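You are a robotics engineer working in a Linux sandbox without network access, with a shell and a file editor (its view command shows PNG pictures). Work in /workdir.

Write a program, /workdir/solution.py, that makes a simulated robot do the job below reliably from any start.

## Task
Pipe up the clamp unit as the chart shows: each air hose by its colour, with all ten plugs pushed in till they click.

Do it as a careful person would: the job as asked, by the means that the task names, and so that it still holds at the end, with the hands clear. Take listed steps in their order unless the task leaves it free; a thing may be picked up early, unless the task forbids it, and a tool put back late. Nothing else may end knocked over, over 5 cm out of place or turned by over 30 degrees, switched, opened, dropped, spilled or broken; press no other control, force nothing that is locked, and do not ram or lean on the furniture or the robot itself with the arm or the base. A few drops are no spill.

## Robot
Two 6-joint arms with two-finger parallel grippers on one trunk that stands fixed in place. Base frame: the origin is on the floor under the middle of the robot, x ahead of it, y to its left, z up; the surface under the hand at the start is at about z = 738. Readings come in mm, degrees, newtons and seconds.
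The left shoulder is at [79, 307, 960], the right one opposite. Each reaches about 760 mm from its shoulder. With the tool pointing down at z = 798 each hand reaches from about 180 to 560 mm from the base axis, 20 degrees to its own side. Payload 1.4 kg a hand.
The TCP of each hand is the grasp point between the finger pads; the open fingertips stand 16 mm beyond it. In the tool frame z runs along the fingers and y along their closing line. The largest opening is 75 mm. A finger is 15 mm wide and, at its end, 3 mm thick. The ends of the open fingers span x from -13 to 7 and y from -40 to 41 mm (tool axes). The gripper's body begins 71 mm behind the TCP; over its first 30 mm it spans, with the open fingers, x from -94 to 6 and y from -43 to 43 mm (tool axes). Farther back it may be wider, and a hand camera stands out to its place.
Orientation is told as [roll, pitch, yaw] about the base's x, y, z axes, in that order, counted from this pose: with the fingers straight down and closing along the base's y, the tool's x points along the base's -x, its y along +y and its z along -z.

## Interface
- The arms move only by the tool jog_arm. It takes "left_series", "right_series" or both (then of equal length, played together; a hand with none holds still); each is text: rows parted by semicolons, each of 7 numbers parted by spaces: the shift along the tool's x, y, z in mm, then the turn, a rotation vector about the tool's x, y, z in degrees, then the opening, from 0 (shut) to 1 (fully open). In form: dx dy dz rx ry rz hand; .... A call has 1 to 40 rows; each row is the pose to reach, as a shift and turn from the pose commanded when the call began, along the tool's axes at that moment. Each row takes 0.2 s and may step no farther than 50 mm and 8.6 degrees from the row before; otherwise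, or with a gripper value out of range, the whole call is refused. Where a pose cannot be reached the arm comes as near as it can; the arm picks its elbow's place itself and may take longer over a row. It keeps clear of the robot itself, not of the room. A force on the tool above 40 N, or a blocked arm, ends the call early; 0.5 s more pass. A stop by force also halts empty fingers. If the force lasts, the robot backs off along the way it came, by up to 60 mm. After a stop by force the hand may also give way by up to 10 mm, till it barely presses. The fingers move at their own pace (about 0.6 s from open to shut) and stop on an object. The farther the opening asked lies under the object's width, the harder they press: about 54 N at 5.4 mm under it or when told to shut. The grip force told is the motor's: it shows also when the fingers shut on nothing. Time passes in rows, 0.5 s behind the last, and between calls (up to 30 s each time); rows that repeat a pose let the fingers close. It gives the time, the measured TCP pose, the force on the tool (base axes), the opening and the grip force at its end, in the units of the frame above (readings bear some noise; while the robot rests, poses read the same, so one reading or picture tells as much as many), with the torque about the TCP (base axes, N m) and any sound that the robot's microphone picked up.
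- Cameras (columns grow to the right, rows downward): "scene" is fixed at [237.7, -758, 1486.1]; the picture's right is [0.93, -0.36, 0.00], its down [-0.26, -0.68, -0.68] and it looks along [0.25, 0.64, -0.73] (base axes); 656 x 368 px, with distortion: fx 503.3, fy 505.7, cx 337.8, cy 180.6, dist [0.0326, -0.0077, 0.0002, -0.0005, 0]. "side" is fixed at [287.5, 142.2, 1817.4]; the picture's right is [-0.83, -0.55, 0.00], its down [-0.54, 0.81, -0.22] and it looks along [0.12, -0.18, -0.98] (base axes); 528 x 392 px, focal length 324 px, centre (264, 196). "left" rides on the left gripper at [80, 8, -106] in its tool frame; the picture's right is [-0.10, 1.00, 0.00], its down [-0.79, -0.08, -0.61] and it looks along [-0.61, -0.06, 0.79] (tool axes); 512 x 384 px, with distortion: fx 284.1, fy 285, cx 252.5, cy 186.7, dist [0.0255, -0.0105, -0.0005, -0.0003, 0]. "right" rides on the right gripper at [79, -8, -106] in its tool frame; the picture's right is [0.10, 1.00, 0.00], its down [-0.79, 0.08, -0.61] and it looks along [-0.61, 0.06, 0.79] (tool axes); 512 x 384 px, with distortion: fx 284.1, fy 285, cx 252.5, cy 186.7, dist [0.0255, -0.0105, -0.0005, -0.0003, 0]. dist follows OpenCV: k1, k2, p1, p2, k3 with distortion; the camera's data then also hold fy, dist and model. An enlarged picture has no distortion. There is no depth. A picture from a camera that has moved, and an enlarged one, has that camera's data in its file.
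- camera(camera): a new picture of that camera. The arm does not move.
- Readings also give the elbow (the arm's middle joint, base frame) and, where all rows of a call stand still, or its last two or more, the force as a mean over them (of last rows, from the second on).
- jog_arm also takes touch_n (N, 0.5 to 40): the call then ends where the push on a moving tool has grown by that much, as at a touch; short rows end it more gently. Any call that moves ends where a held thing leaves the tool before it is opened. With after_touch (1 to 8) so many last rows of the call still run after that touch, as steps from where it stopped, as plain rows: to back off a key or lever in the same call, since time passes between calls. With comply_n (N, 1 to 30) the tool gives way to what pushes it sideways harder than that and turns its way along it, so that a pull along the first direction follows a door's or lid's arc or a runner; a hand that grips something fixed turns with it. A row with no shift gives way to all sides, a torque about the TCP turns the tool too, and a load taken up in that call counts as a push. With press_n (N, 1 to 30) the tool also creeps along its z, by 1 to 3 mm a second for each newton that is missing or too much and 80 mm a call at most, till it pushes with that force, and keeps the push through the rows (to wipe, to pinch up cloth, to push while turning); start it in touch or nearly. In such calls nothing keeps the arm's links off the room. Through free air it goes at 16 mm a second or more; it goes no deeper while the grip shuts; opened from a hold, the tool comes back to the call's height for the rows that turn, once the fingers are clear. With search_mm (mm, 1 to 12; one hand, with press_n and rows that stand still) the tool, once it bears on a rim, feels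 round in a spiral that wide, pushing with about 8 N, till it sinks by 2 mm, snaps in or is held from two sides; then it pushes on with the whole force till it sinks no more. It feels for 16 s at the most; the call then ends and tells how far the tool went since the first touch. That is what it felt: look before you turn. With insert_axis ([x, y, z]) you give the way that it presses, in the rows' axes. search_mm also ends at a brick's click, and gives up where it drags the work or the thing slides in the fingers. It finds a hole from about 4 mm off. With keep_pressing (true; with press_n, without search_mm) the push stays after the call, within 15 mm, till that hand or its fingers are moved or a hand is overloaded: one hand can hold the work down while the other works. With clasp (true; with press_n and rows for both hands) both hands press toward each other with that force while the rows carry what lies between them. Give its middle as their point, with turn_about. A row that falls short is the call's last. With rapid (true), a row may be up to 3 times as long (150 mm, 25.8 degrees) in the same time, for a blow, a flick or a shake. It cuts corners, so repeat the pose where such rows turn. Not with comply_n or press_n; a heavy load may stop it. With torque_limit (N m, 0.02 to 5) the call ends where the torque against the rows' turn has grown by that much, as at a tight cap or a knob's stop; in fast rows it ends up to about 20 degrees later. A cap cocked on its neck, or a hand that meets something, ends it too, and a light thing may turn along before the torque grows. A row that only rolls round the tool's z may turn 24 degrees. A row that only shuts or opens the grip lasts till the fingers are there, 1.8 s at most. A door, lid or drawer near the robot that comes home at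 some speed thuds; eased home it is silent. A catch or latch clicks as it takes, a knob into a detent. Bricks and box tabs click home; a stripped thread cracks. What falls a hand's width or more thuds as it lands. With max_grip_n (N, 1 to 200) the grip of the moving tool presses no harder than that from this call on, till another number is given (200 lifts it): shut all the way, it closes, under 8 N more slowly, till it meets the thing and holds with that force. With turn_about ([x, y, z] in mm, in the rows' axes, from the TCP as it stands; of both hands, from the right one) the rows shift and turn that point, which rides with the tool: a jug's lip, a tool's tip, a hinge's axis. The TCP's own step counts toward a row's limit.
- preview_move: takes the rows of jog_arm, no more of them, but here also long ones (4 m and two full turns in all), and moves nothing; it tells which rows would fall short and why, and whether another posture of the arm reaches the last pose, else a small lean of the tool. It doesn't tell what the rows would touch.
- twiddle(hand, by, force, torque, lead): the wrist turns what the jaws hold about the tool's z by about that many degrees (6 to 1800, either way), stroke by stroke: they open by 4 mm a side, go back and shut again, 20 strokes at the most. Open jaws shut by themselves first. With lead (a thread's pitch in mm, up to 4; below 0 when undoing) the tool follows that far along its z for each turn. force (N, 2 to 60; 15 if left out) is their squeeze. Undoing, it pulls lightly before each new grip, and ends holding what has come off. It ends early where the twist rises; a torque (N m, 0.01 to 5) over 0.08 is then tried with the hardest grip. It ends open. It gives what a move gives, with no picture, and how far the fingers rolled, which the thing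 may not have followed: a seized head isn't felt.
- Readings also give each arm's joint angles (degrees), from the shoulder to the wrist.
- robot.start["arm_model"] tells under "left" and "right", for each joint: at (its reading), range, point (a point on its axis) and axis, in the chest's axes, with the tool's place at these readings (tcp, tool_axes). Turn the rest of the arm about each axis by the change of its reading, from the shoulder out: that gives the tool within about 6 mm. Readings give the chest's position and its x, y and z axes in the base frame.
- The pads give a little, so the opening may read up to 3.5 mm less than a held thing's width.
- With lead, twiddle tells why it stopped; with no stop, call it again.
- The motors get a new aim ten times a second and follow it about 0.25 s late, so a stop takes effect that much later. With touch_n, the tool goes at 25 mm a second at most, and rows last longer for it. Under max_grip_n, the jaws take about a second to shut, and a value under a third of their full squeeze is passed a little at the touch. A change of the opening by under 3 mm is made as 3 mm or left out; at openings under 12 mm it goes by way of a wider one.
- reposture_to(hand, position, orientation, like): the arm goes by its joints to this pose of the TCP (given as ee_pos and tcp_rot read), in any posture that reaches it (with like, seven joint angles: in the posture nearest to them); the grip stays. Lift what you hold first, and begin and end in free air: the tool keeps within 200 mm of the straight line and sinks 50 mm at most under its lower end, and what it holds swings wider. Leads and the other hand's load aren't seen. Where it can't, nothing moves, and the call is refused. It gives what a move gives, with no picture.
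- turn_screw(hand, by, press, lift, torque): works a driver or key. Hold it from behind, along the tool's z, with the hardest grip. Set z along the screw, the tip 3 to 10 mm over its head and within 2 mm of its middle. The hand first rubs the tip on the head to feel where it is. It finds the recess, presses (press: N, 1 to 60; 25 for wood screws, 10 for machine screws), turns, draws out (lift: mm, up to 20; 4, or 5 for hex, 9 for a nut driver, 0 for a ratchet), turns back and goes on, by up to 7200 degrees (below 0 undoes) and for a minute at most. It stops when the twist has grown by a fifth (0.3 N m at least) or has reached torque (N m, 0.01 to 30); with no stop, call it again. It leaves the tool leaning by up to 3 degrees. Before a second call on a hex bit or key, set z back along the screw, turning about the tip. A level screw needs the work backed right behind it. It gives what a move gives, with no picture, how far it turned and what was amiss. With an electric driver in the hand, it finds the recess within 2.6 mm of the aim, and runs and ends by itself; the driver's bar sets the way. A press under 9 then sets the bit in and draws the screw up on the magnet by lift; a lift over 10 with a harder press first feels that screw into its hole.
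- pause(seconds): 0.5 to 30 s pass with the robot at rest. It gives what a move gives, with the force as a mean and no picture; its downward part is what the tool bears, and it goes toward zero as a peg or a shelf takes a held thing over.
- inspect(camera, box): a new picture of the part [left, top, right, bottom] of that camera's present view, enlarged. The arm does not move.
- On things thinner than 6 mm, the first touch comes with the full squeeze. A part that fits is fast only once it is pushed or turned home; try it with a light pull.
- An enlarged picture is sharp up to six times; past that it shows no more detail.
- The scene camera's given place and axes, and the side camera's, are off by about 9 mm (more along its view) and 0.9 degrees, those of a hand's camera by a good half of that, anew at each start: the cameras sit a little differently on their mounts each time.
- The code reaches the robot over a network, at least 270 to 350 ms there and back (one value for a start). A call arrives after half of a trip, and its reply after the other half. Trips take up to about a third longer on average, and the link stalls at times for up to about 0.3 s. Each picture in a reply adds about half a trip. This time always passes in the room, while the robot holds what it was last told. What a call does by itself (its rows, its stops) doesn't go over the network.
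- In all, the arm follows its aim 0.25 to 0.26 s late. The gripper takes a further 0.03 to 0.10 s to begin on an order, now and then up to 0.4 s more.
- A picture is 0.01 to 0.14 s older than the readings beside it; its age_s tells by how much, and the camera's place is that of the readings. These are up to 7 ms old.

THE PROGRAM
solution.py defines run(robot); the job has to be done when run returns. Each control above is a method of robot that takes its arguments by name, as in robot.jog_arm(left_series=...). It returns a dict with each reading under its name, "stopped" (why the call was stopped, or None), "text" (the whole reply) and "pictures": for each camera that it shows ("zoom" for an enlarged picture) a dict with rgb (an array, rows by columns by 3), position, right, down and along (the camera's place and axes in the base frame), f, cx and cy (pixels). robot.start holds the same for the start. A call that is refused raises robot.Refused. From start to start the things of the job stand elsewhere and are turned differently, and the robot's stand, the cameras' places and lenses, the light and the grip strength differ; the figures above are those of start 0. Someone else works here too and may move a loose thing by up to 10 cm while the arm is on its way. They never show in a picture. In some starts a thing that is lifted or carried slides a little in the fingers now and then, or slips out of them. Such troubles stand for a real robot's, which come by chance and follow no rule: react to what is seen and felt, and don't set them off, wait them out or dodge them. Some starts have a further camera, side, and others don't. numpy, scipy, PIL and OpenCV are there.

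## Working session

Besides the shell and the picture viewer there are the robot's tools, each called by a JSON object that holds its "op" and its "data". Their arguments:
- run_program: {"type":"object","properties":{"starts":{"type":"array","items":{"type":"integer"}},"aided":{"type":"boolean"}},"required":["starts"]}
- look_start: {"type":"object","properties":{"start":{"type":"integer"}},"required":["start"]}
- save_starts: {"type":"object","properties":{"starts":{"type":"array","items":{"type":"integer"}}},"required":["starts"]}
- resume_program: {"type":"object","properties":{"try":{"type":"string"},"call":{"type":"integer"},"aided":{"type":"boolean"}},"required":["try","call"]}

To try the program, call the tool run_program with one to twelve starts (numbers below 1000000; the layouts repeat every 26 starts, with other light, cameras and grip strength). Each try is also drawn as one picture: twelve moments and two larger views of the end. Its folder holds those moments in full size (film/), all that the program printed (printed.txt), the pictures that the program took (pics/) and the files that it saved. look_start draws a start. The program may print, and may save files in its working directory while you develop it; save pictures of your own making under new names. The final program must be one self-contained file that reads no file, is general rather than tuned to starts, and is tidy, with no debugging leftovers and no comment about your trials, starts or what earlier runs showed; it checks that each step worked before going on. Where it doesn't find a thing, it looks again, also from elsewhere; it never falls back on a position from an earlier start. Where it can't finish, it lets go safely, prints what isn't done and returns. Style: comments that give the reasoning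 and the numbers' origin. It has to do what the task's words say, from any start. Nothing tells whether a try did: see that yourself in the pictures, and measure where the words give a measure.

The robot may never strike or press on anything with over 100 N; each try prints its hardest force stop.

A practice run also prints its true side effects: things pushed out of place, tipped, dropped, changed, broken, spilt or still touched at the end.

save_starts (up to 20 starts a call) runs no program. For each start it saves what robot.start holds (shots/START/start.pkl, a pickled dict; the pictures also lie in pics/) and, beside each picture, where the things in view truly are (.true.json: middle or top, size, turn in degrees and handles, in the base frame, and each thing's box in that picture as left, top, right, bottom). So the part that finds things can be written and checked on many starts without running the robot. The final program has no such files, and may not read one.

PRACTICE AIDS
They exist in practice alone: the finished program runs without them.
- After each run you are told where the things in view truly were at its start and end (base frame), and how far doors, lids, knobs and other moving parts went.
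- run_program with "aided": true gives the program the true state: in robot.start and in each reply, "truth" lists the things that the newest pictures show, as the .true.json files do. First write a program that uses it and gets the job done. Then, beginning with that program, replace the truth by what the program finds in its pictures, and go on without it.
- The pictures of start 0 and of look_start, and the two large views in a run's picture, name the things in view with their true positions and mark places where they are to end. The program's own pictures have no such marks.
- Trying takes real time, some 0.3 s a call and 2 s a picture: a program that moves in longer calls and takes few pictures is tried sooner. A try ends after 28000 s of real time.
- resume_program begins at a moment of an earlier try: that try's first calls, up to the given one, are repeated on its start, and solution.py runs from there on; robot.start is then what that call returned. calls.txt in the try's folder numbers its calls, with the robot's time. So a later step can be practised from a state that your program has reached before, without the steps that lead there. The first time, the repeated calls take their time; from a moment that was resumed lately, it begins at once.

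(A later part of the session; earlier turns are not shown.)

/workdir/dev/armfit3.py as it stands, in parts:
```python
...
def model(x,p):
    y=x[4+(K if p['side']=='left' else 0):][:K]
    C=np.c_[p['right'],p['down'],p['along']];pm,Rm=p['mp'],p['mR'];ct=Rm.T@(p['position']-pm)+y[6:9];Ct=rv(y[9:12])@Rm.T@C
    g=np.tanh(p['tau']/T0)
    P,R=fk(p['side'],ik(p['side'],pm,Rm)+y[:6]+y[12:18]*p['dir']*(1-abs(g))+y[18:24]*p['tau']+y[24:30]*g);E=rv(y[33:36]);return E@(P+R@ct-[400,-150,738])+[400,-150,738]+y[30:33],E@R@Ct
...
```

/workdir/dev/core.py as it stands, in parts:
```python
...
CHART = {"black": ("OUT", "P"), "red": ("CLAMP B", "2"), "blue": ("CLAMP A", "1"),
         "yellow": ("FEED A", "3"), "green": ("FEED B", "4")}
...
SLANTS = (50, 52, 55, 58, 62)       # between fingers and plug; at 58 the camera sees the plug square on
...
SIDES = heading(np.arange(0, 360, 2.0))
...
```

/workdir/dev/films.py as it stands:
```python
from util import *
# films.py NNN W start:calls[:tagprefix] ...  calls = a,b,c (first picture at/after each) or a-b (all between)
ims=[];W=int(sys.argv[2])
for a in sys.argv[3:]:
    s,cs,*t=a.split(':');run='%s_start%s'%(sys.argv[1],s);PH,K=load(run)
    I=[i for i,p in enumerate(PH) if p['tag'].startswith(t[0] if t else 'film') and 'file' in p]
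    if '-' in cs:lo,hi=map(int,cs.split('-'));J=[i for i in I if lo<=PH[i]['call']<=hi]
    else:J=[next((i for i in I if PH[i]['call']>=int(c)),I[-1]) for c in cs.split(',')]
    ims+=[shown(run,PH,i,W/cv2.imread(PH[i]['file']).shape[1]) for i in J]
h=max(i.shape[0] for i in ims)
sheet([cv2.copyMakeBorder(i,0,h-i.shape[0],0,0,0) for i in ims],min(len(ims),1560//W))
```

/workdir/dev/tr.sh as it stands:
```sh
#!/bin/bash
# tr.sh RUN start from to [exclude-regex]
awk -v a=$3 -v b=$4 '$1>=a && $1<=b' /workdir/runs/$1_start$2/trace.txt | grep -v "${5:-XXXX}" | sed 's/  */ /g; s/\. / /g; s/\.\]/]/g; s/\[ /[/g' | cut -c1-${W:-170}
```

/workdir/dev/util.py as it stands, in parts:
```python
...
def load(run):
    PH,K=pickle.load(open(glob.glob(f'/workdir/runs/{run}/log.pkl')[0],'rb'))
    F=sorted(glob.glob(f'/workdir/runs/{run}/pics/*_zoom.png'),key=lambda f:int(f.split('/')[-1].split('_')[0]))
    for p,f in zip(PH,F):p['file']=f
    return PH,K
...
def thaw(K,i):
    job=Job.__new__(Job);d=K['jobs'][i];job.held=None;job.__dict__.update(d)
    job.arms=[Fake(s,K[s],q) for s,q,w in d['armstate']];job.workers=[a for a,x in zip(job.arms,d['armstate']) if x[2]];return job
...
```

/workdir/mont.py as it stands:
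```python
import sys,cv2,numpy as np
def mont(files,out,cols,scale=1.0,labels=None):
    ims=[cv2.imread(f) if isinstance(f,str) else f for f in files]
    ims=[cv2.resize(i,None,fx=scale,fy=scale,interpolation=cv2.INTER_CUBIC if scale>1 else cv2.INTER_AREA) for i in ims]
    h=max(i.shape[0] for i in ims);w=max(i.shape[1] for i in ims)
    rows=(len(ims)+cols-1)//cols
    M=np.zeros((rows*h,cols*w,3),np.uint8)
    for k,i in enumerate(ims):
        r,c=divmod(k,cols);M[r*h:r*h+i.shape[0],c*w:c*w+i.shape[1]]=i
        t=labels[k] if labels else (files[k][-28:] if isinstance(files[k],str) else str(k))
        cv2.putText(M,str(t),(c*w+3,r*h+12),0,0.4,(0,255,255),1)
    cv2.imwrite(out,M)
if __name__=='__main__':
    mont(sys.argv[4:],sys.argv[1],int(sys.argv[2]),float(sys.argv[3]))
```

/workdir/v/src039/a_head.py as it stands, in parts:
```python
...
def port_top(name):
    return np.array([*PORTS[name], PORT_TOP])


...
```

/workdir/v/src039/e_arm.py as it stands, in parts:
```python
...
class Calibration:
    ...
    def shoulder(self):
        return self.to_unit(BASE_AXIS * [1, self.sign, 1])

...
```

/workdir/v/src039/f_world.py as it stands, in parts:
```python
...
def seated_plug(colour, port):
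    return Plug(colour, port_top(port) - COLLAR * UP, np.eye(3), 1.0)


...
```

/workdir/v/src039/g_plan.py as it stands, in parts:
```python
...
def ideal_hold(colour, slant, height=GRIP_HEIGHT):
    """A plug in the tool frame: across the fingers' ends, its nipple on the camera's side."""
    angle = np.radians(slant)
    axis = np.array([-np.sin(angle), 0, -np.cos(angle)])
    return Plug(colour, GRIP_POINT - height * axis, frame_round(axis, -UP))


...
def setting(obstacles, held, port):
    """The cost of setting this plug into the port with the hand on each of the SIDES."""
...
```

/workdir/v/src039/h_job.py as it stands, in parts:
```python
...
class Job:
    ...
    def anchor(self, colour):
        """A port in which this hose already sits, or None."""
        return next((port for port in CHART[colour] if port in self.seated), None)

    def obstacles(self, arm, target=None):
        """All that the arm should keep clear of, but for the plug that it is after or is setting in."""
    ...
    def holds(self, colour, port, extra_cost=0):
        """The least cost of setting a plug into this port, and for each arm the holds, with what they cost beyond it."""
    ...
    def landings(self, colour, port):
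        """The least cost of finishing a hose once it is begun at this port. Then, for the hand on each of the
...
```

View /workdir/runs/044_start502/film.png

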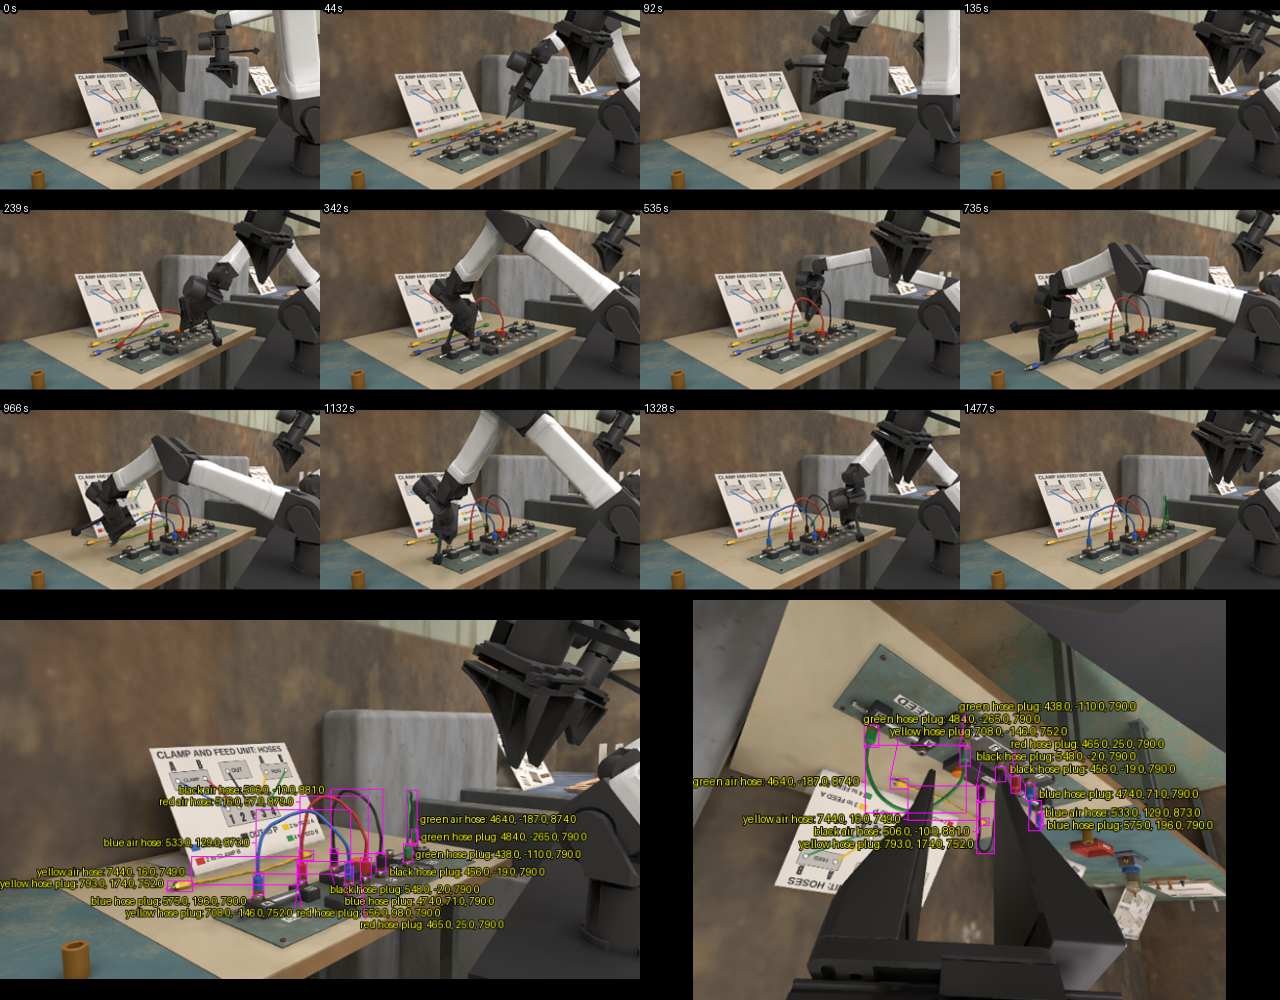

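```bash
cd /workdir/dev; W=170 ./tr.sh 044 585 170 480 "creep\|press\|hold #\| port \[\|move\|look\|\[\]" | head -50; python3 films.py 044 390 585:60,178,193,208,223,240,270,285,300,332,347,362,392,420,448,735:"film choose"
```

```text
180 369 choose cost 56/56 op 0 [-43 55 71 49 89 -85] [291 115 0] None {}
180 369 ## drawing the yellow hose nearer with the right arm
194 400 survey yellow ['p[272.5 -93 8.8] tilt 90 az -69 s0.86', 'p[196.4 217.5 8.9] tilt 90 az 94 s0.72']
195 400 choose cost 73/73 op 0 [-46 43 94 38 89 84] [216 167 0] None {}
195 400 ## drawing the yellow hose nearer with the right arm
209 433 survey yellow ['p[269.9 -84.6 8.7] tilt 90 az -66 s0.89', 'p[152.2 214.3 8.7] tilt 90 az 105 s0.79']
210 433 choose cost 83/83 op 0 [-55 38 103 34 89 83] [205 99 0] None {}
210 433 ## drawing the yellow hose nearer with the right arm
224 467 survey yellow ['p[267.3 -80.5 8.8] tilt 90 az -60 s0.89', 'p[150.6 217.3 8.4] tilt 90 az 101 s0.77']
225 467 choose cost 195/195 op 0 [-61 37 104 33 89 83] [205 63 0] None {'blue': ['red']}
225 467 ## drawing the yellow hose nearer with the right arm
239 500 survey yellow ['p[245.9 -74 8.7] tilt 90 az -52 s0.89', 'p[146.7 222.7 8.4] tilt 90 az 91 s0.72']
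240 500 choose cost 70/25 op 34 [-3 0 11.5] [-81 49 82 44 89 -108] [253 -204 8] sl 90 h 35 {'yellow': ['red']}
240 500 ## shifting the red hose with the right arm
254 540 lay p[139.9 313.9 11.8] tilt 90 az 120 s0.00
271 574 survey red ['p[135.7 315.3 8.4] tilt 91 az 123 s0.91', 'p[312.2 45.6 9.2] tilt 90 az -56 s0.90']
272 574 choose cost 47/47 op 0 [-54 38 104 33 89 -83] [206 21 0] None {}
272 574 ## drawing the yellow hose nearer with the right arm
286 603 survey yellow ['p[233.4 -81.5 9.1] tilt 90 az -61 s0.88', 'p[147.5 225.1 7.9] tilt 90 az 99 s0.72']
287 603 choose cost 68/68 op 0 [-72 37 104 34 89 83] [205 -10 0] None {}
287 603 ## drawing the yellow hose nearer with the right arm
301 636 survey yellow ['p[201.9 -89.6 8.8] tilt 90 az -72 s0.75', 'p[147.5 225.1 7.9] tilt 90 az 99 s0.72']
302 636 choose cost 364/4 op 23 [-3 -0 11.5] [-39 33 113 30 89 100] [148 225 8] sl 90 h 35 {}
302 636 ## shifting the yellow hose with the right arm
316 679 lay p[139.9 409.9 11.8] tilt 90 az 120 s0.00
333 704 survey yellow ['p[248.2 107.1 9.5] tilt 84 az -76 s0.87', 'p[135 406.7 8.5] tilt 90 az 116 s0.80']
334 704 choose cost 193/193 op 0 [-34 49 83 43 89 84] [208 255 0] None {'red': ['yellow']}
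334 704 ## drawing the yellow hose nearer with the right arm
348 737 survey yellow ['p[245.2 116 10 ] tilt 85 az -65 s0.93', 'p[132.7 417.4 8.5] tilt 90 az 107 s0.71']
349 737 choose cost 214/214 op 0 [-42 45 91 40 89 84] [214 196 0] None {'red': ['yellow']}
349 737 ## drawing the yellow hose nearer with the right arm
363 770 survey yellow ['p[206.8 105.3 9.4] tilt 88 az -75 s0.88', 'p[132.7 417.4 8.5] tilt 90 az 107 s0.71']
364 770 choose cost 368/8 op 29 [-3 0 11.5] [-16 53 76 47 89 103] [133 417 8] sl 90 h 35 {'red': ['yellow']}
364 770 ## shifting the yellow hose with the right arm
376 807 lay p[139.9 409.9 11.8] tilt 90 az 120 s0.00
393 830 survey yellow ['p[134.1 407.2 8.7] tilt 90 az 119 s0.82', 'p[266.6 114.9 8.4] tilt 90 az -69 s0.82']
394 830 choose cost 24/24 op 0 [-22 56 69 50 89 -85] [231 281 0] None {}
394 830 ## drawing the yellow hose nearer with the right arm
421 862 survey yellow ['p[254.9 127.6 9.2] tilt 90 az -55 s0.83', 'p[134.1 407.2 8.7] tilt 90 az 119 s0.50']
422 862 choose cost 54/54 op 0 [-23 47 86 42 89 -84] [200 252 0] None {}
422 862 ## drawing the yellow hose nearer with the right arm
449 909 survey yellow ['p[245.8 136.7 8.3] tilt 90 az -55 s0.74', 'p[134.1 407.2 8.7] tilt 90 az 119 s0.50']
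450 909 choose cost 56/56 op 0 [-19 53 76 47 89 -85] [206 294 0] None {}
450 909 ## drawing the yellow hose nearer with the right arm
477 956 survey yellow ['p[245.9 136.6 8.4] tilt 90 az -55 s0.74', 'p[134.1 407.2 8.7] tilt 90 az 119 s0.50']
478 956 choose cost 109/109 op 0 [-22 50 82 44 89 -84] [206 263 0] None {}
478 956 ## drawing the yellow hose nearer with the right arm
```

View /workdir/v/a.png

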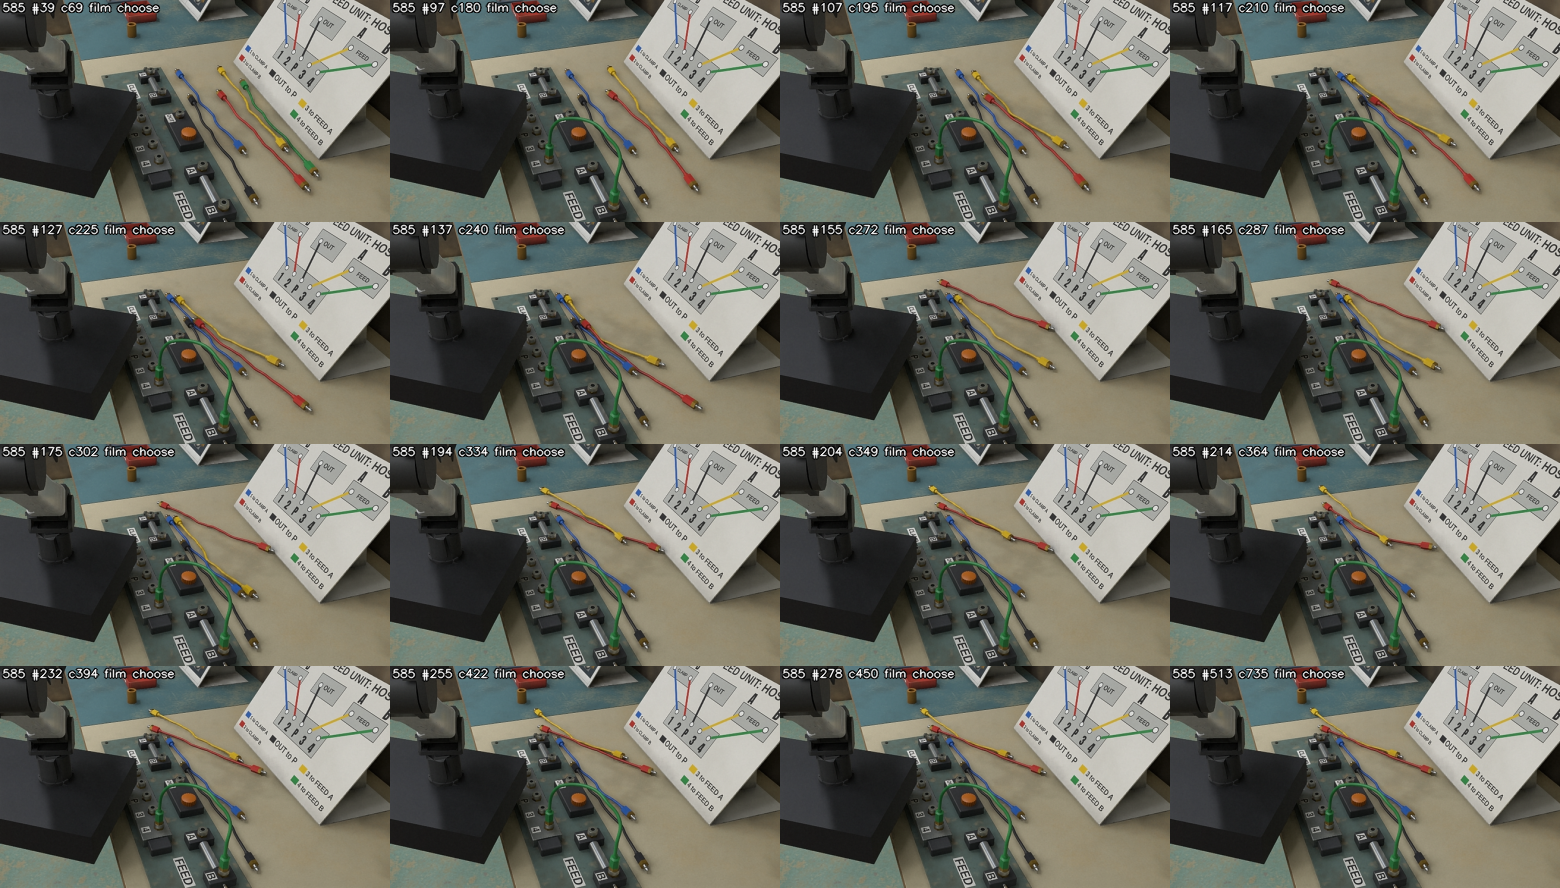

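```bash
cd /workdir/dev; cat > t_h.py <<'E'
from util import *
import collections
az=lambda v:np.degrees(np.arctan2(v[...,1],v[...,0]))
run,i=sys.argv[1],int(sys.argv[2]);K=load(run)[1];j=thaw(K,i)
print('origin',K['right'].origin,'yaw %.0f'%K['right'].x[5],'shoulders',[a.model.shoulder() for a in j.arms],[a.side for a in j.workers],j.seated)
for c in sys.argv[3].split(','):
  for port in CHART[c]:
    if port in j.seated:continue
    least,H=j.holds(c,port)
    for a,h in H.items():
        print(c,port,a.side[0],' '.join('%d:%.0f@%.0f'%(s,(x[1]+least).min(),az(SIDES[x[1].argmin()])) for s,x in zip(SLANTS,h)))
    if not j.anchor(c):
        l,e,w=j.landings(c,port);least,H=j.holds(c,port,e);print('   later %.0f'%l,'with extra',[(a.side[0],' '.join('%d:%.0f@%.0f>%.0f'%(s,(x[1]+least).min(),az(SIDES[x[1].argmin()]),az(w[x[1].argmin()])) for s,x in zip(SLANTS,h) if np.isfinite(x[1].min()))) for a,h in H.items()])
E
python3 t_h.py 044_start585 2 yellow,black,red,blue
```

```text
origin [ 117.6 -465.3  752.6] yaw -59 shoulders [array([-668.9,  316.6,  220.8]), array([-170.8,   33.6,  208.4])] ['right'] {'4', 'FEED B'}
yellow FEED A r 50:3@68 52:2@70 55:0@72 58:4@72 62:336@-146
   later 2720 with extra [('r', '50:40@68>-60 52:39@70>-60 55:37@72>-60 58:40@72>-60 62:336@-146>70')]
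yellow 3 r 50:inf@0 52:inf@0 55:inf@0 58:inf@0 62:inf@0
   later 440 with extra [('r', '')]
black OUT r 50:3@106 52:2@108 55:0@110 58:1@114 62:3@116
   later 2728 with extra [('r', '50:3@106>-75 52:2@108>-75 55:0@110>-75 58:1@114>-75 62:3@116>-75')]
black P r 50:inf@0 52:inf@0 55:inf@0 58:inf@0 62:inf@0
   later 341 with extra [('r', '')]
red CLAMP B r 50:3@128 52:2@128 55:0@132 58:1@134 62:3@136
   later 2720 with extra [('r', '50:3@128>-70 52:2@128>-70 55:0@132>-70 58:1@134>-70 62:3@136>-70')]
red 2 r 50:inf@0 52:inf@0 55:inf@0 58:inf@0 62:inf@0
   later 403 with extra [('r', '')]
blue CLAMP A r 50:3@140 52:2@142 55:0@144 58:1@146 62:3@148
   later 116 with extra [('r', '50:3@140>-70 52:2@142>-70 55:0@144>-70 58:1@146>-70 62:3@148>-70')]
blue 1 r 50:40@132 52:42@134 55:49@138 58:62@140 62:inf@0
   later 238 with extra [('r', '50:242@134>20 52:239@136>25 55:236@138>25 58:243@142>30')]
```

```bash
cd /workdir/dev; python3 t_h.py 044_start585 0 yellow,green;  python3 t_h.py 044_start574 0 green; python3 t_h.py 044_start599 10 green; python3 t_h.py 044_start320 0 green; python3 t_h.py 044_start8 0 green
```

```text
origin [ 117.6 -465.3  752.6] yaw -59 shoulders [array([-668.9,  316.6,  220.8]), array([-170.8,   33.6,  208.4])] ['right'] set()
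yellow FEED A r 50:3@68 52:2@70 55:0@72 58:1@-148 62:3@-150
   later 2720 with extra [('r', '50:3@-146>70 52:2@-146>70 55:0@-146>70 58:1@-148>70 62:3@-150>70')]
yellow 3 r 50:inf@0 52:inf@0 55:inf@0 58:inf@0 62:inf@0
   later 429 with extra [('r', '')]
green FEED B r 50:3@50 52:2@52 55:0@54 58:1@56 62:3@58
   later 56 with extra [('r', '50:3@-162>70 52:2@-162>70 55:0@-162>70 58:1@-162>70 62:3@-166>70')]
green 4 r 50:34@70 52:48@70 55:320@74 58:inf@0 62:inf@0
   later 386 with extra [('r', '50:124@70>-85 52:139@70>-85 55:410@74>-85')]
origin [496.1  11.  737.8] yaw 41 shoulders [array([-128.9,  494.2,  213.8]), array([-535.8,   52.9,  215.6])] ['left', 'right'] set()
green FEED B l 50:inf@0 52:inf@0 55:inf@0 58:inf@0 62:inf@0
green FEED B r 50:86@180 52:85@-176 55:83@-170 58:83@-166 62:84@-162
   later 351 with extra [('l', ''), ('r', '50:97@180>65 52:91@-176>65 55:83@-170>70 58:83@-166>70 62:84@-162>70')]
green 4 l 50:92@160 52:91@44 55:89@42 58:90@164 62:92@166
green 4 r 50:62@96 52:61@94 55:60@-134 58:60@-132 62:62@-128
   later 123 with extra [('l', '50:92@44>-100 52:91@44>-100 55:89@42>-100 58:90@40>-100 62:102@146>-95'), ('r', '50:62@96>-100 52:61@94>-100 55:60@106>-100 58:61@110>-100 62:64@112>-100')]
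origin [ 430.3 -186.4  741.3] yaw -39 shoulders [array([-622.1,  136.8,  215.8]), array([-219.6, -321.8,  214.9])] ['left', 'right'] {'P', '2', 'OUT', '1', '3', 'FEED A', 'CLAMP A', 'CLAMP B'}
green FEED B l 50:inf@0 52:inf@0 55:inf@0 58:inf@0 62:inf@0
green FEED B r 50:3@146 52:2@-108 55:0@-108 58:1@-108 62:3@-94
   later 369 with extra [('l', ''), ('r', '50:3@-108>70 52:2@-108>70 55:0@-108>70 58:1@-108>70 62:3@-94>70')]
green 4 l 50:151@-166 52:123@-164 55:120@-162 58:126@-166 62:140@-174
green 4 r 50:90@-82 52:78@-82 55:62@-82 58:45@166 62:8@168
   later 89 with extra [('l', '50:151@-166>0 52:123@-164>0 55:120@-162>0 58:126@-166>0 62:140@-174>0'), ('r', '50:161@166>0 52:119@166>0 55:77@164>0 58:45@166>0 62:8@168>0')]
origin [ 207.2 -183.1  739.2] yaw -12 shoulders [array([-234.5,  442.3,  224.1]), array([-122.3, -145.6,  219.1])] ['left', 'right'] set()
green FEED B l 50:inf@0 52:inf@0 55:inf@0 58:inf@0 62:inf@0
green FEED B r 50:3@86 52:2@88 55:0@92 58:1@94 62:3@98
   later 2716 with extra [('l', ''), ('r', '50:50@92>-20 52:45@92>-20 55:38@94>-20 58:34@96>-20 62:34@98>-20')]
green 4 l 50:inf@0 52:inf@0 55:inf@0 58:inf@0 62:inf@0
green 4 r 50:inf@0 52:inf@0 55:inf@0 58:inf@0 62:inf@0
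   later 380 with extra [('l', ''), ('r', '')]
origin [ 207.  -182.6  743.8] yaw -12 shoulders [array([-231.8,  439.9,  215.1]), array([-122.1, -145.8,  214.7])] ['left', 'right'] set()
green FEED B l 50:inf@0 52:inf@0 55:inf@0 58:inf@0 62:inf@0
green FEED B r 50:3@86 52:2@88 55:0@92 58:1@94 62:3@98
   later 397 with extra [('l', ''), ('r', '50:75@-126>70 52:147@-128>70 55:255@94>-20 58:251@96>-20 62:251@98>-20')]
green 4 l 50:inf@0 52:141@48 55:129@48 58:inf@0 62:inf@0
green 4 r 50:inf@0 52:inf@0 55:inf@0 58:inf@0 62:inf@0
   later 379 with extra [('l', '52:337@48>-50 55:321@50>-50'), ('r', '')]
```

```bash
cd /workdir/dev; cat ../src/b_*.py | head -72; sed -n 1,40p ../src/d_*.py; cat > t_sl.py <<'E'
from util import *
az=lambda v:np.degrees(np.arctan2(v[...,1],v[...,0]))
def ranges(ok):
    if ok.all():return 'all'
    s=np.where(ok&~np.roll(ok,1))[0];o=[]
    for a in s:
        b=a
        while ok[(b+1)%180]:b+=1
        o.append('%.0f..%.0f'%(az(SIDES[a]),az(SIDES[b%180])))
    return ' '.join(o)
for run,c,port in(('044_start585','yellow','3'),('044_start585','black','P'),('044_start585','red','2'),('044_start320','green','4')):
    K=load(run)[1];j=thaw(K,0);j.loose={c:[] for c in CHART};j.curves={}
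    print(run,port,'anchor az %.0f'%az(port_top(CHART[c][0])-port_top(port)))
    for a in j.workers:
      for s in(-40,-20,-5,5,15,25,35,42,46,70,80):
        o=j.obstacles(a,seated_plug(c,port));x=setting(o,ideal_hold(c,s),port)
        if np.isfinite(x.min()):print('  ',a.side[0],s,'min %.0f'%x.min(),ranges(x<100))
E
python3 t_sl.py
```

```text
# ---------------------------------------------------------------------------
# Kinematics in the base frame. The lengths and ranges are those of arm_model.
# ---------------------------------------------------------------------------
BASE_AXIS = np.array([60.0, -300.0, 960.2])        # right arm; the left one is its mirror image
SHOULDER, UPPER_ARM, FOREARM, WRIST = 20.0, 264.0, np.array([-60.0, 0, 245.0]), 74.2
HAND = np.array([44.0, 0, 166.1])
JOINT_LOW = np.array([-148, -88, 24, -88, 2, -118.0])      # but for the elbow, which is straight at 14
JOINT_HIGH = np.array([173, 118, 175, 88, 178, 118.0])
TOOL_DOWN = np.diag([-1.0, 1.0, -1.0])              # the tool's axes at roll = pitch = yaw = 0


def forward(sign, q):
    """TCP, tool axes, and a point on and the direction of each joint's axis.

    sign is 1 for the right arm and -1 for the left one."""
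    a = np.moveaxis(np.radians(q), -1, 0)
    R1 = about(2, sign * a[0])
    R2, R3, R4 = (R1 @ about(1, angle) for angle in np.cumsum(a[1:4], 0))
    R5 = R4 @ about(0, sign * (a[4] - np.pi / 2))
    R6 = R5 @ about(2, sign * a[5])
    base = np.broadcast_to(BASE_AXIS * [1, sign, 1], R1.shape[:-1])
    shoulder = base + SHOULDER * R1[..., 0]
    elbow = shoulder + UPPER_ARM * R2[..., 2]
    wrist = elbow + R3 @ FOREARM
    knuckle = wrist + WRIST * R4[..., 2]
    points = np.stack([base, shoulder, elbow, wrist, knuckle, knuckle], -2)
    axes = np.stack([sign * R1[..., 2], R1[..., 1], R1[..., 1], R1[..., 1],
                     sign * R5[..., 0], sign * R6[..., 2]], -2)
    return knuckle + R6 @ HAND, R6, points, axes


def inverse(sign, p, R):
    """Joint angles with the elbow up; not a number where the pose is out of reach."""
    w = p - R @ HAND - BASE_AXIS * [1, sign, 1]
    azimuth = np.arctan2(w[..., 1], w[..., 0])
    M = about(2, -azimuth) @ R
    pitch = np.arctan2(M[..., 0, 2], M[..., 2, 2]) % (2 * np.pi)
    swing = -np.arcsin(np.clip(M[..., 1, 2], -1, 1))
    N = about(0, -swing) @ about(1, -pitch) @ M
    roll = np.arctan2(N[..., 1, 0], N[..., 0, 0])
    out = np.hypot(w[..., 0], w[..., 1]) - SHOULDER - WRIST * np.sin(pitch)
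    high = w[..., 2] - WRIST * np.cos(pitch)
    fore, crook = norm(FOREARM), np.arctan2(-FOREARM[0], FOREARM[2])
    cosine = (out ** 2 + high ** 2 - UPPER_ARM ** 2 - fore ** 2) / (2 * UPPER_ARM * fore)
    bend = np.arccos(np.where(abs(cosine) <= 1, cosine, np.nan))
    lift = np.arctan2(out, high) - np.arctan2(fore * np.sin(bend), UPPER_ARM + fore * np.cos(bend))
    return np.degrees(np.stack([sign * azimuth, lift, bend + crook, pitch - lift - bend - crook,
                                sign * swing + np.pi / 2, sign * roll], -1))


def levers(sign, q, point):
    """How a point of the tool moves with each joint, in mm per radian (6 x 3)."""
    p, R, points, axes = forward(sign, q)
    return np.cross(axes, (p + R @ point)[..., None, :] - points)


def gravity_torque(sign, q):
    """Torque of the arm's own weight at each joint in N m, from rough link masses in kg."""
    _, R, points, axes = forward(sign, q)
    shoulder, elbow, wrist, knuckle = (points[..., i, :] for i in range(1, 5))
    links = [(1.5, (shoulder + elbow) / 2), (1.0, (elbow + wrist) / 2), (0.5, knuckle),
             (0.4, knuckle + 35 * R[..., 2]), (0.7, knuckle + R @ np.array([12.0, 0, 95]))]
    torque = np.zeros(np.shape(q))
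    for link, (mass, centre) in enumerate(links, 2):
        moment = np.cross(centre[..., None, :] - points, -9.81e-3 * mass * UP)
        torque[..., :link] += np.sum(moment * axes, -1)[..., :link]
    return torque


# ---------------------------------------------------------------------------
# Plugs in pictures. A plug's frame has its origin in the middle of the hexagon,
# where the fingers take it, z towards the hose and x through one of the corners.
# ---------------------------------------------------------------------------
TIP, COLLAR, BODY, SHOULDER_OF_PLUG, NECK, HOSE_END = -25.0, -12.0, -5.0, 14.0, 16.0, 22.0
CORNER_RADIUS, FLAT_RADIUS, NIPPLE_RADIUS, HOSE_RADIUS, HOSE_LENGTH = 9.0, 7.8, 3.75, 3.0, 280.0
# Hue, its tolerance and the least saturation. The table has brass's hue, but a saturation under 0.5.
PAINTS = {"red": (2, 20, 0.40), "brass": (45, 19, 0.48), "yellow": (46, 17, 0.55),
          "green": (120, 35, 0.28), "blue": (221, 24, 0.22)}


class Plug:
    def __init__(self, colour, p, R, score=0.0):
        self.colour, self.p, self.R, self.score = colour, p, R, score

    @property
    def axis(self):
        return self.R[:, 2]

    def at(self, z):
        return self.p + np.multiply.outer(z, self.axis)

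    def into(self, p, R):
        """The same plug told in the frame with this origin and these axes."""
        return Plug(self.colour, (self.p - p) @ R, R.T @ self.R, self.score)

    def out_of(self, p, R):
        return Plug(self.colour, p + R @ self.p, R @ self.R, self.score)


def frame_round(axis, towards):
    """Axes with the given z, and x as near to the other direction as can be."""
    z = unit(axis)
    y = unit(np.cross(z, towards))
    return np.stack([np.cross(y, z), y, np.broadcast_to(z, y.shape)], -1)


def tint(view, colour):
    """For each pixel, from 0 to 1, how far it has this colour."""
    if colour not in view.tints:
044_start585 3 anchor az -50
   r -40 min 0 -120..62
   r -20 min 0 -108..60
   r -5 min 0 -84..36
   r 5 min 142 
044_start585 P anchor az 22
   r -40 min 1 -106..38
   r -20 min 0 -92..36
   r -5 min 0 -64..26
044_start585 2 anchor az 50
   r -40 min 17 -12..30
   r -20 min 25 -22..-8
   r -5 min 15 -26..40
   r 5 min 659 
044_start320 4 anchor az -62
   r -40 min 2 -62..70
   r -20 min 10 -56..70
   r -5 min 64 -44..-42
```

```bash
cd /workdir/dev; W=130 ./tr.sh 044 574 60 1130 "creep\|press\|hold #\| port \[\|move\|look\|\[\]\|survey [bry]" | head -48; python3 films.py 044 390 574:96-222 599:730-845
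```

```text
 60 98 survey green ['p[333.2 -235.5 9 ] tilt 90 az -82 s0.96', 'p[290.1 82.4 9.3] tilt 90 az 97 s0.86']
 61 98 choose cost 100/58 op 43 [-3.4 4 12.7] [-3 76 35 54 81 108] [290 82 8] sl -108 h 4 {'blue': ['red']}
 61 98 ## shifting the green hose with the left arm
 76 169 lay p[284 386 13.5] tilt 90 az 90 s0.57
 95 194 survey green ['p[280.1 58.1 9.7] tilt 90 az -89 s0.87', 'p[279.5 378.4 9.8] tilt 90 az 89 s0.74']
 96 194 choose cost 37/37 op 32 [-3 0 11.5] [-9 70 57 69 119 -55] [280 378 8] sl 58 h 2 {'blue': ['red']}
 96 194 ## taking the green hose to port 4 with the left arm
119 267 carried 4 side 40 aim -100
132 290 !call 132 jog_arm {'heard': 'snap'}
180 370 ## beginning the green hose afresh
219 436 survey green ['p[0 -92 50.3] tilt 0 az -180 s1.00']
220 436 choose cost 48/48 op 32 [-3 0 11.5] [49 74 37 44 146 63] [0 -92 50] sl 58 h 2 {'blue': ['red']}
220 436 ## taking the green hose to port 4 with the left arm
239 475 ## !call 239 jog_arm {'heard': 'pop'}
250 516 carried 4 side 38 aim -80
355 706 ## the green plug did not find port 4
359 714 carried 4 side 38 False
372 737 !call 372 jog_arm {'heard': 'snap'}
382 755 seat green False [([-0.4, 0.2, 0.1], np.float64(0.8))]
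421 818 ## beginning the green hose afresh
460 884 survey green ['p[0 -92 50.3] tilt 0 az -180 s1.00']
461 884 choose cost 99/99 op 32 [-3 0 11.5] [49 74 37 44 146 63] [0 -92 50] sl 58 h 2 {'blue': ['red']}
461 884 ## taking the green hose to port 4 with the left arm
478 920 ## !call 478 jog_arm {'heard': 'pop'}
489 959 carried 4 side 50 aim -70
504 985 !call 504 jog_arm {'heard': 'snap'}
514 1003 seat green False [([-0.2, 0.1, -0.1], np.float64(0.81))]
544 1003 survey green ['p[205.1 -60.3 21 ] tilt 27 az 9 s0.60']
545 1003 ## beginning the green hose afresh
579 1003 survey green ['p[0 -92 50.3] tilt 0 az -180 s1.00', 'p[205.1 -60.3 21 ] tilt 27 az 9 s0.50']
580 1003 choose cost 46/46 op 32 [-3 0 11.5] [12 69 48 55 31 -76] [0 -92 50] sl 58 h 2 {'blue': ['red']}
580 1003 ## taking the green hose to port 4 with the right arm
595 1116 ## !call 595 jog_arm {'heard': 'pop'}
607 1160 carried 4 side 96 aim -100
620 1183 !call 620 jog_arm {'heard': 'snap'}
630 1201 seat green False [([-0.1, -0.0, -0.6], np.float64(0.75))]
679 1283 ## beginning the green hose afresh
728 1367 survey green ['p[0 -92 50.3] tilt 0 az -180 s1.00']
729 1367 choose cost 98/98 op 32 [-3 0 11.5] [49 74 37 44 146 63] [0 -92 50] sl 58 h 2 {'blue': ['red']}
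729 1367 ## taking the green hose to port 4 with the left arm
753 1417 ## !call 753 jog_arm {'heard': 'pop'}
764 1456 carried 4 side 40 aim -80
803 1527 ## something keeps the green plug from port 4
807 1536 carried 4 side 70 False
830 1577 !call 830 jog_arm {'heard': 'snap'}
840 1594 seat green False [([0.0, -0.2, -0.1], np.float64(0.72))]
871 1632 survey green ['p[45.1 -57.3 14.2] tilt 96 az -102 s0.90']
872 1632 ## beginning the green hose afresh
```

View /workdir/v/a.png

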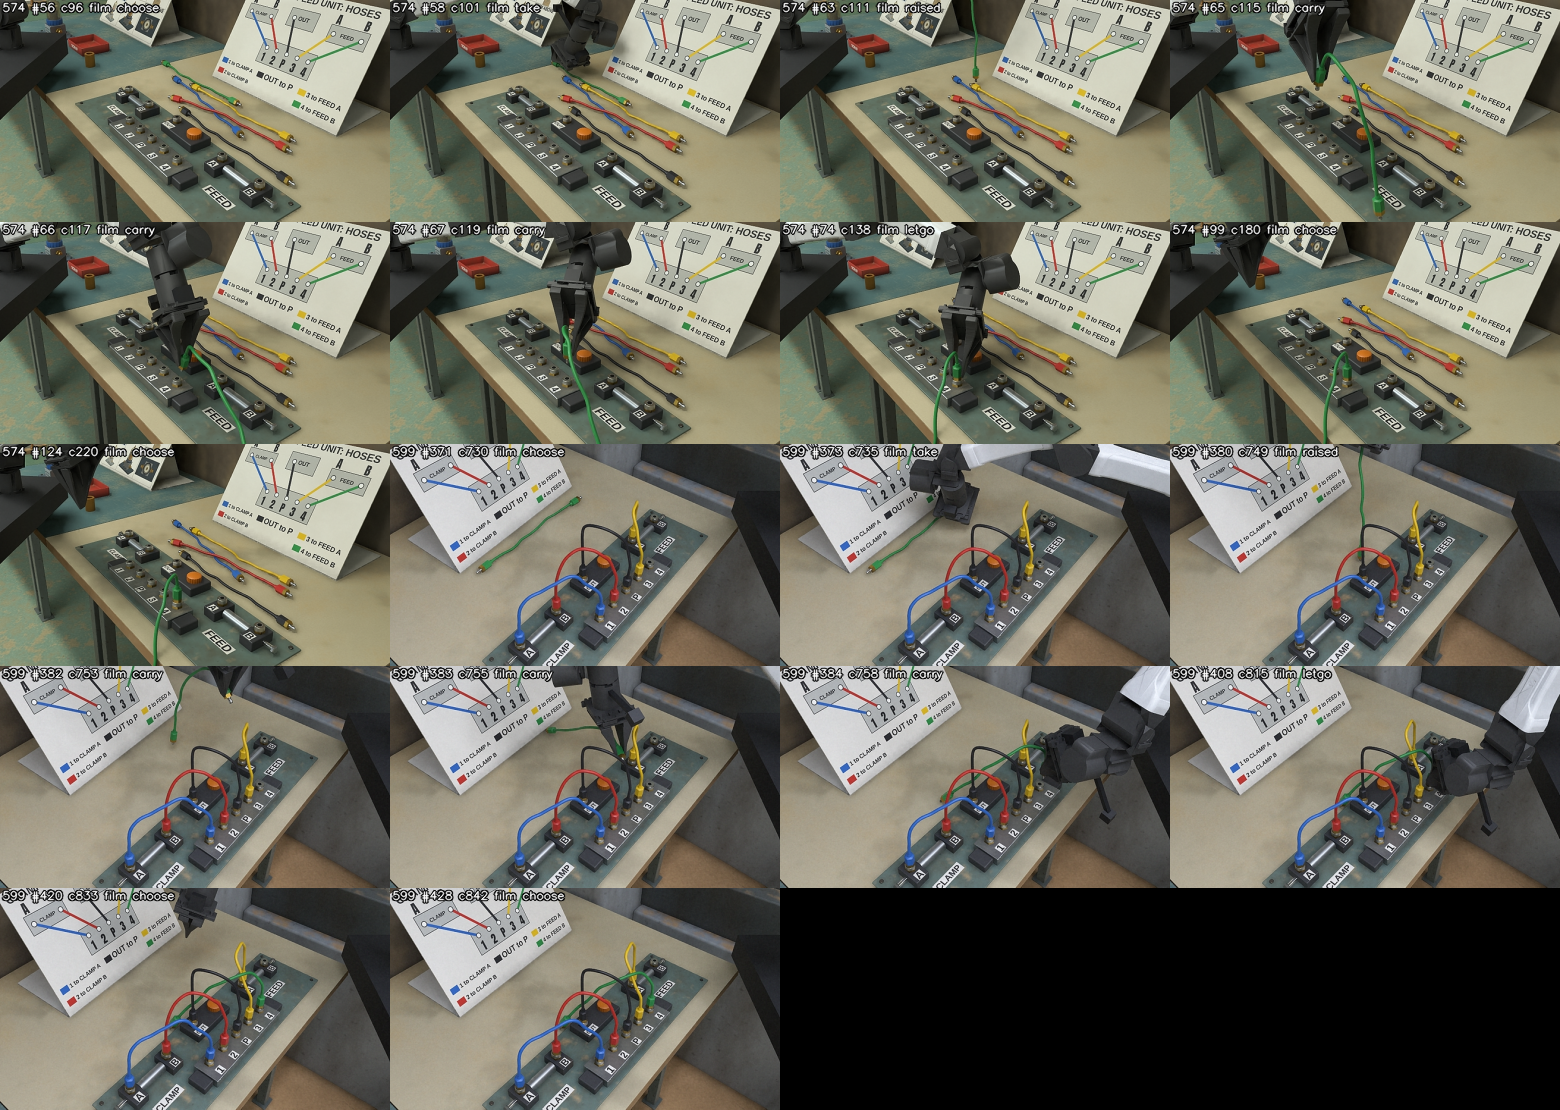

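```bash
cd /workdir/dev; W=130 ./tr.sh 044 599 728 1101 "creep\|press\|hold #\| port \[\|move\|look\|\[\]\|survey [bry]" | head -24;  python3 films.py 044 390 574:242-252 574:481-545 574:598-680 574:916-990
```

```text
730 1396 choose cost 27/27 op 43 [-3.1 1.4 11.7] [-10 75 46 55 124 -86] [292 -186 8] sl 62 h 3 {}
730 1396 ## taking the green hose to port 4 with the right arm
758 1477 carried 4 side 168 aim 0
809 1568 !call 809 jog_arm {'heard': 'snap'}
832 1601 survey green ['p[123.8 56.3 24.3] tilt 30 az 38 s0.79']
833 1601 ## beginning the green hose afresh
841 1608 survey green ['p[0 -92 50.3] tilt 0 az -180 s1.00', 'p[123.8 56.3 24.3] tilt 30 az 38 s0.50']
842 1608 choose cost 74/74 op 32 [-3 0 11.5] [-17 19 150 -21 36 -58] [0 -92 50] sl 62 h 3 {}
842 1608 ## taking the green hose to port 4 with the right arm
853 1638 ## !call 853 jog_arm {'heard': 'pop'}
865 1687 carried 4 side 168 aim 0
922 1788 !call 922 jog_arm {'heard': 'snap'}
932 1806 seat black False [([0.4, 0.4, 0.6], np.float64(0.67))]
933 1806 seat black False [([-0.6, -0.1, -0.0], np.float64(0.59))]
934 1806 seat red False [([-0.5, -0.1, -0.1], np.float64(0.7))]
935 1806 seat red False [([-0.3, -0.1, 0.6], np.float64(0.67))]
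936 1806 seat blue False [([-0.4, -0.1, -0.2], np.float64(0.63))]
937 1806 seat blue False [([-0.5, -0.1, -0.4], np.float64(0.64))]
938 1806 seat yellow False [([0.3, 0.3, 0.4], np.float64(0.56))]
939 1806 seat yellow False [([-0.3, 0.0, 0.1], np.float64(0.7))]
940 1806 seat green False [([-0.0, 0.1, -0.1], np.float64(0.74))]
943 1806 survey green ['p[124.6 34.4 21 ] tilt 25 az 45 s0.60']
944 1806 ## beginning the green hose afresh
952 1806 survey green ['p[0 -92 50.3] tilt 0 az -180 s1.00', 'p[124.6 34.4 21 ] tilt 25 az 45 s0.50']
```

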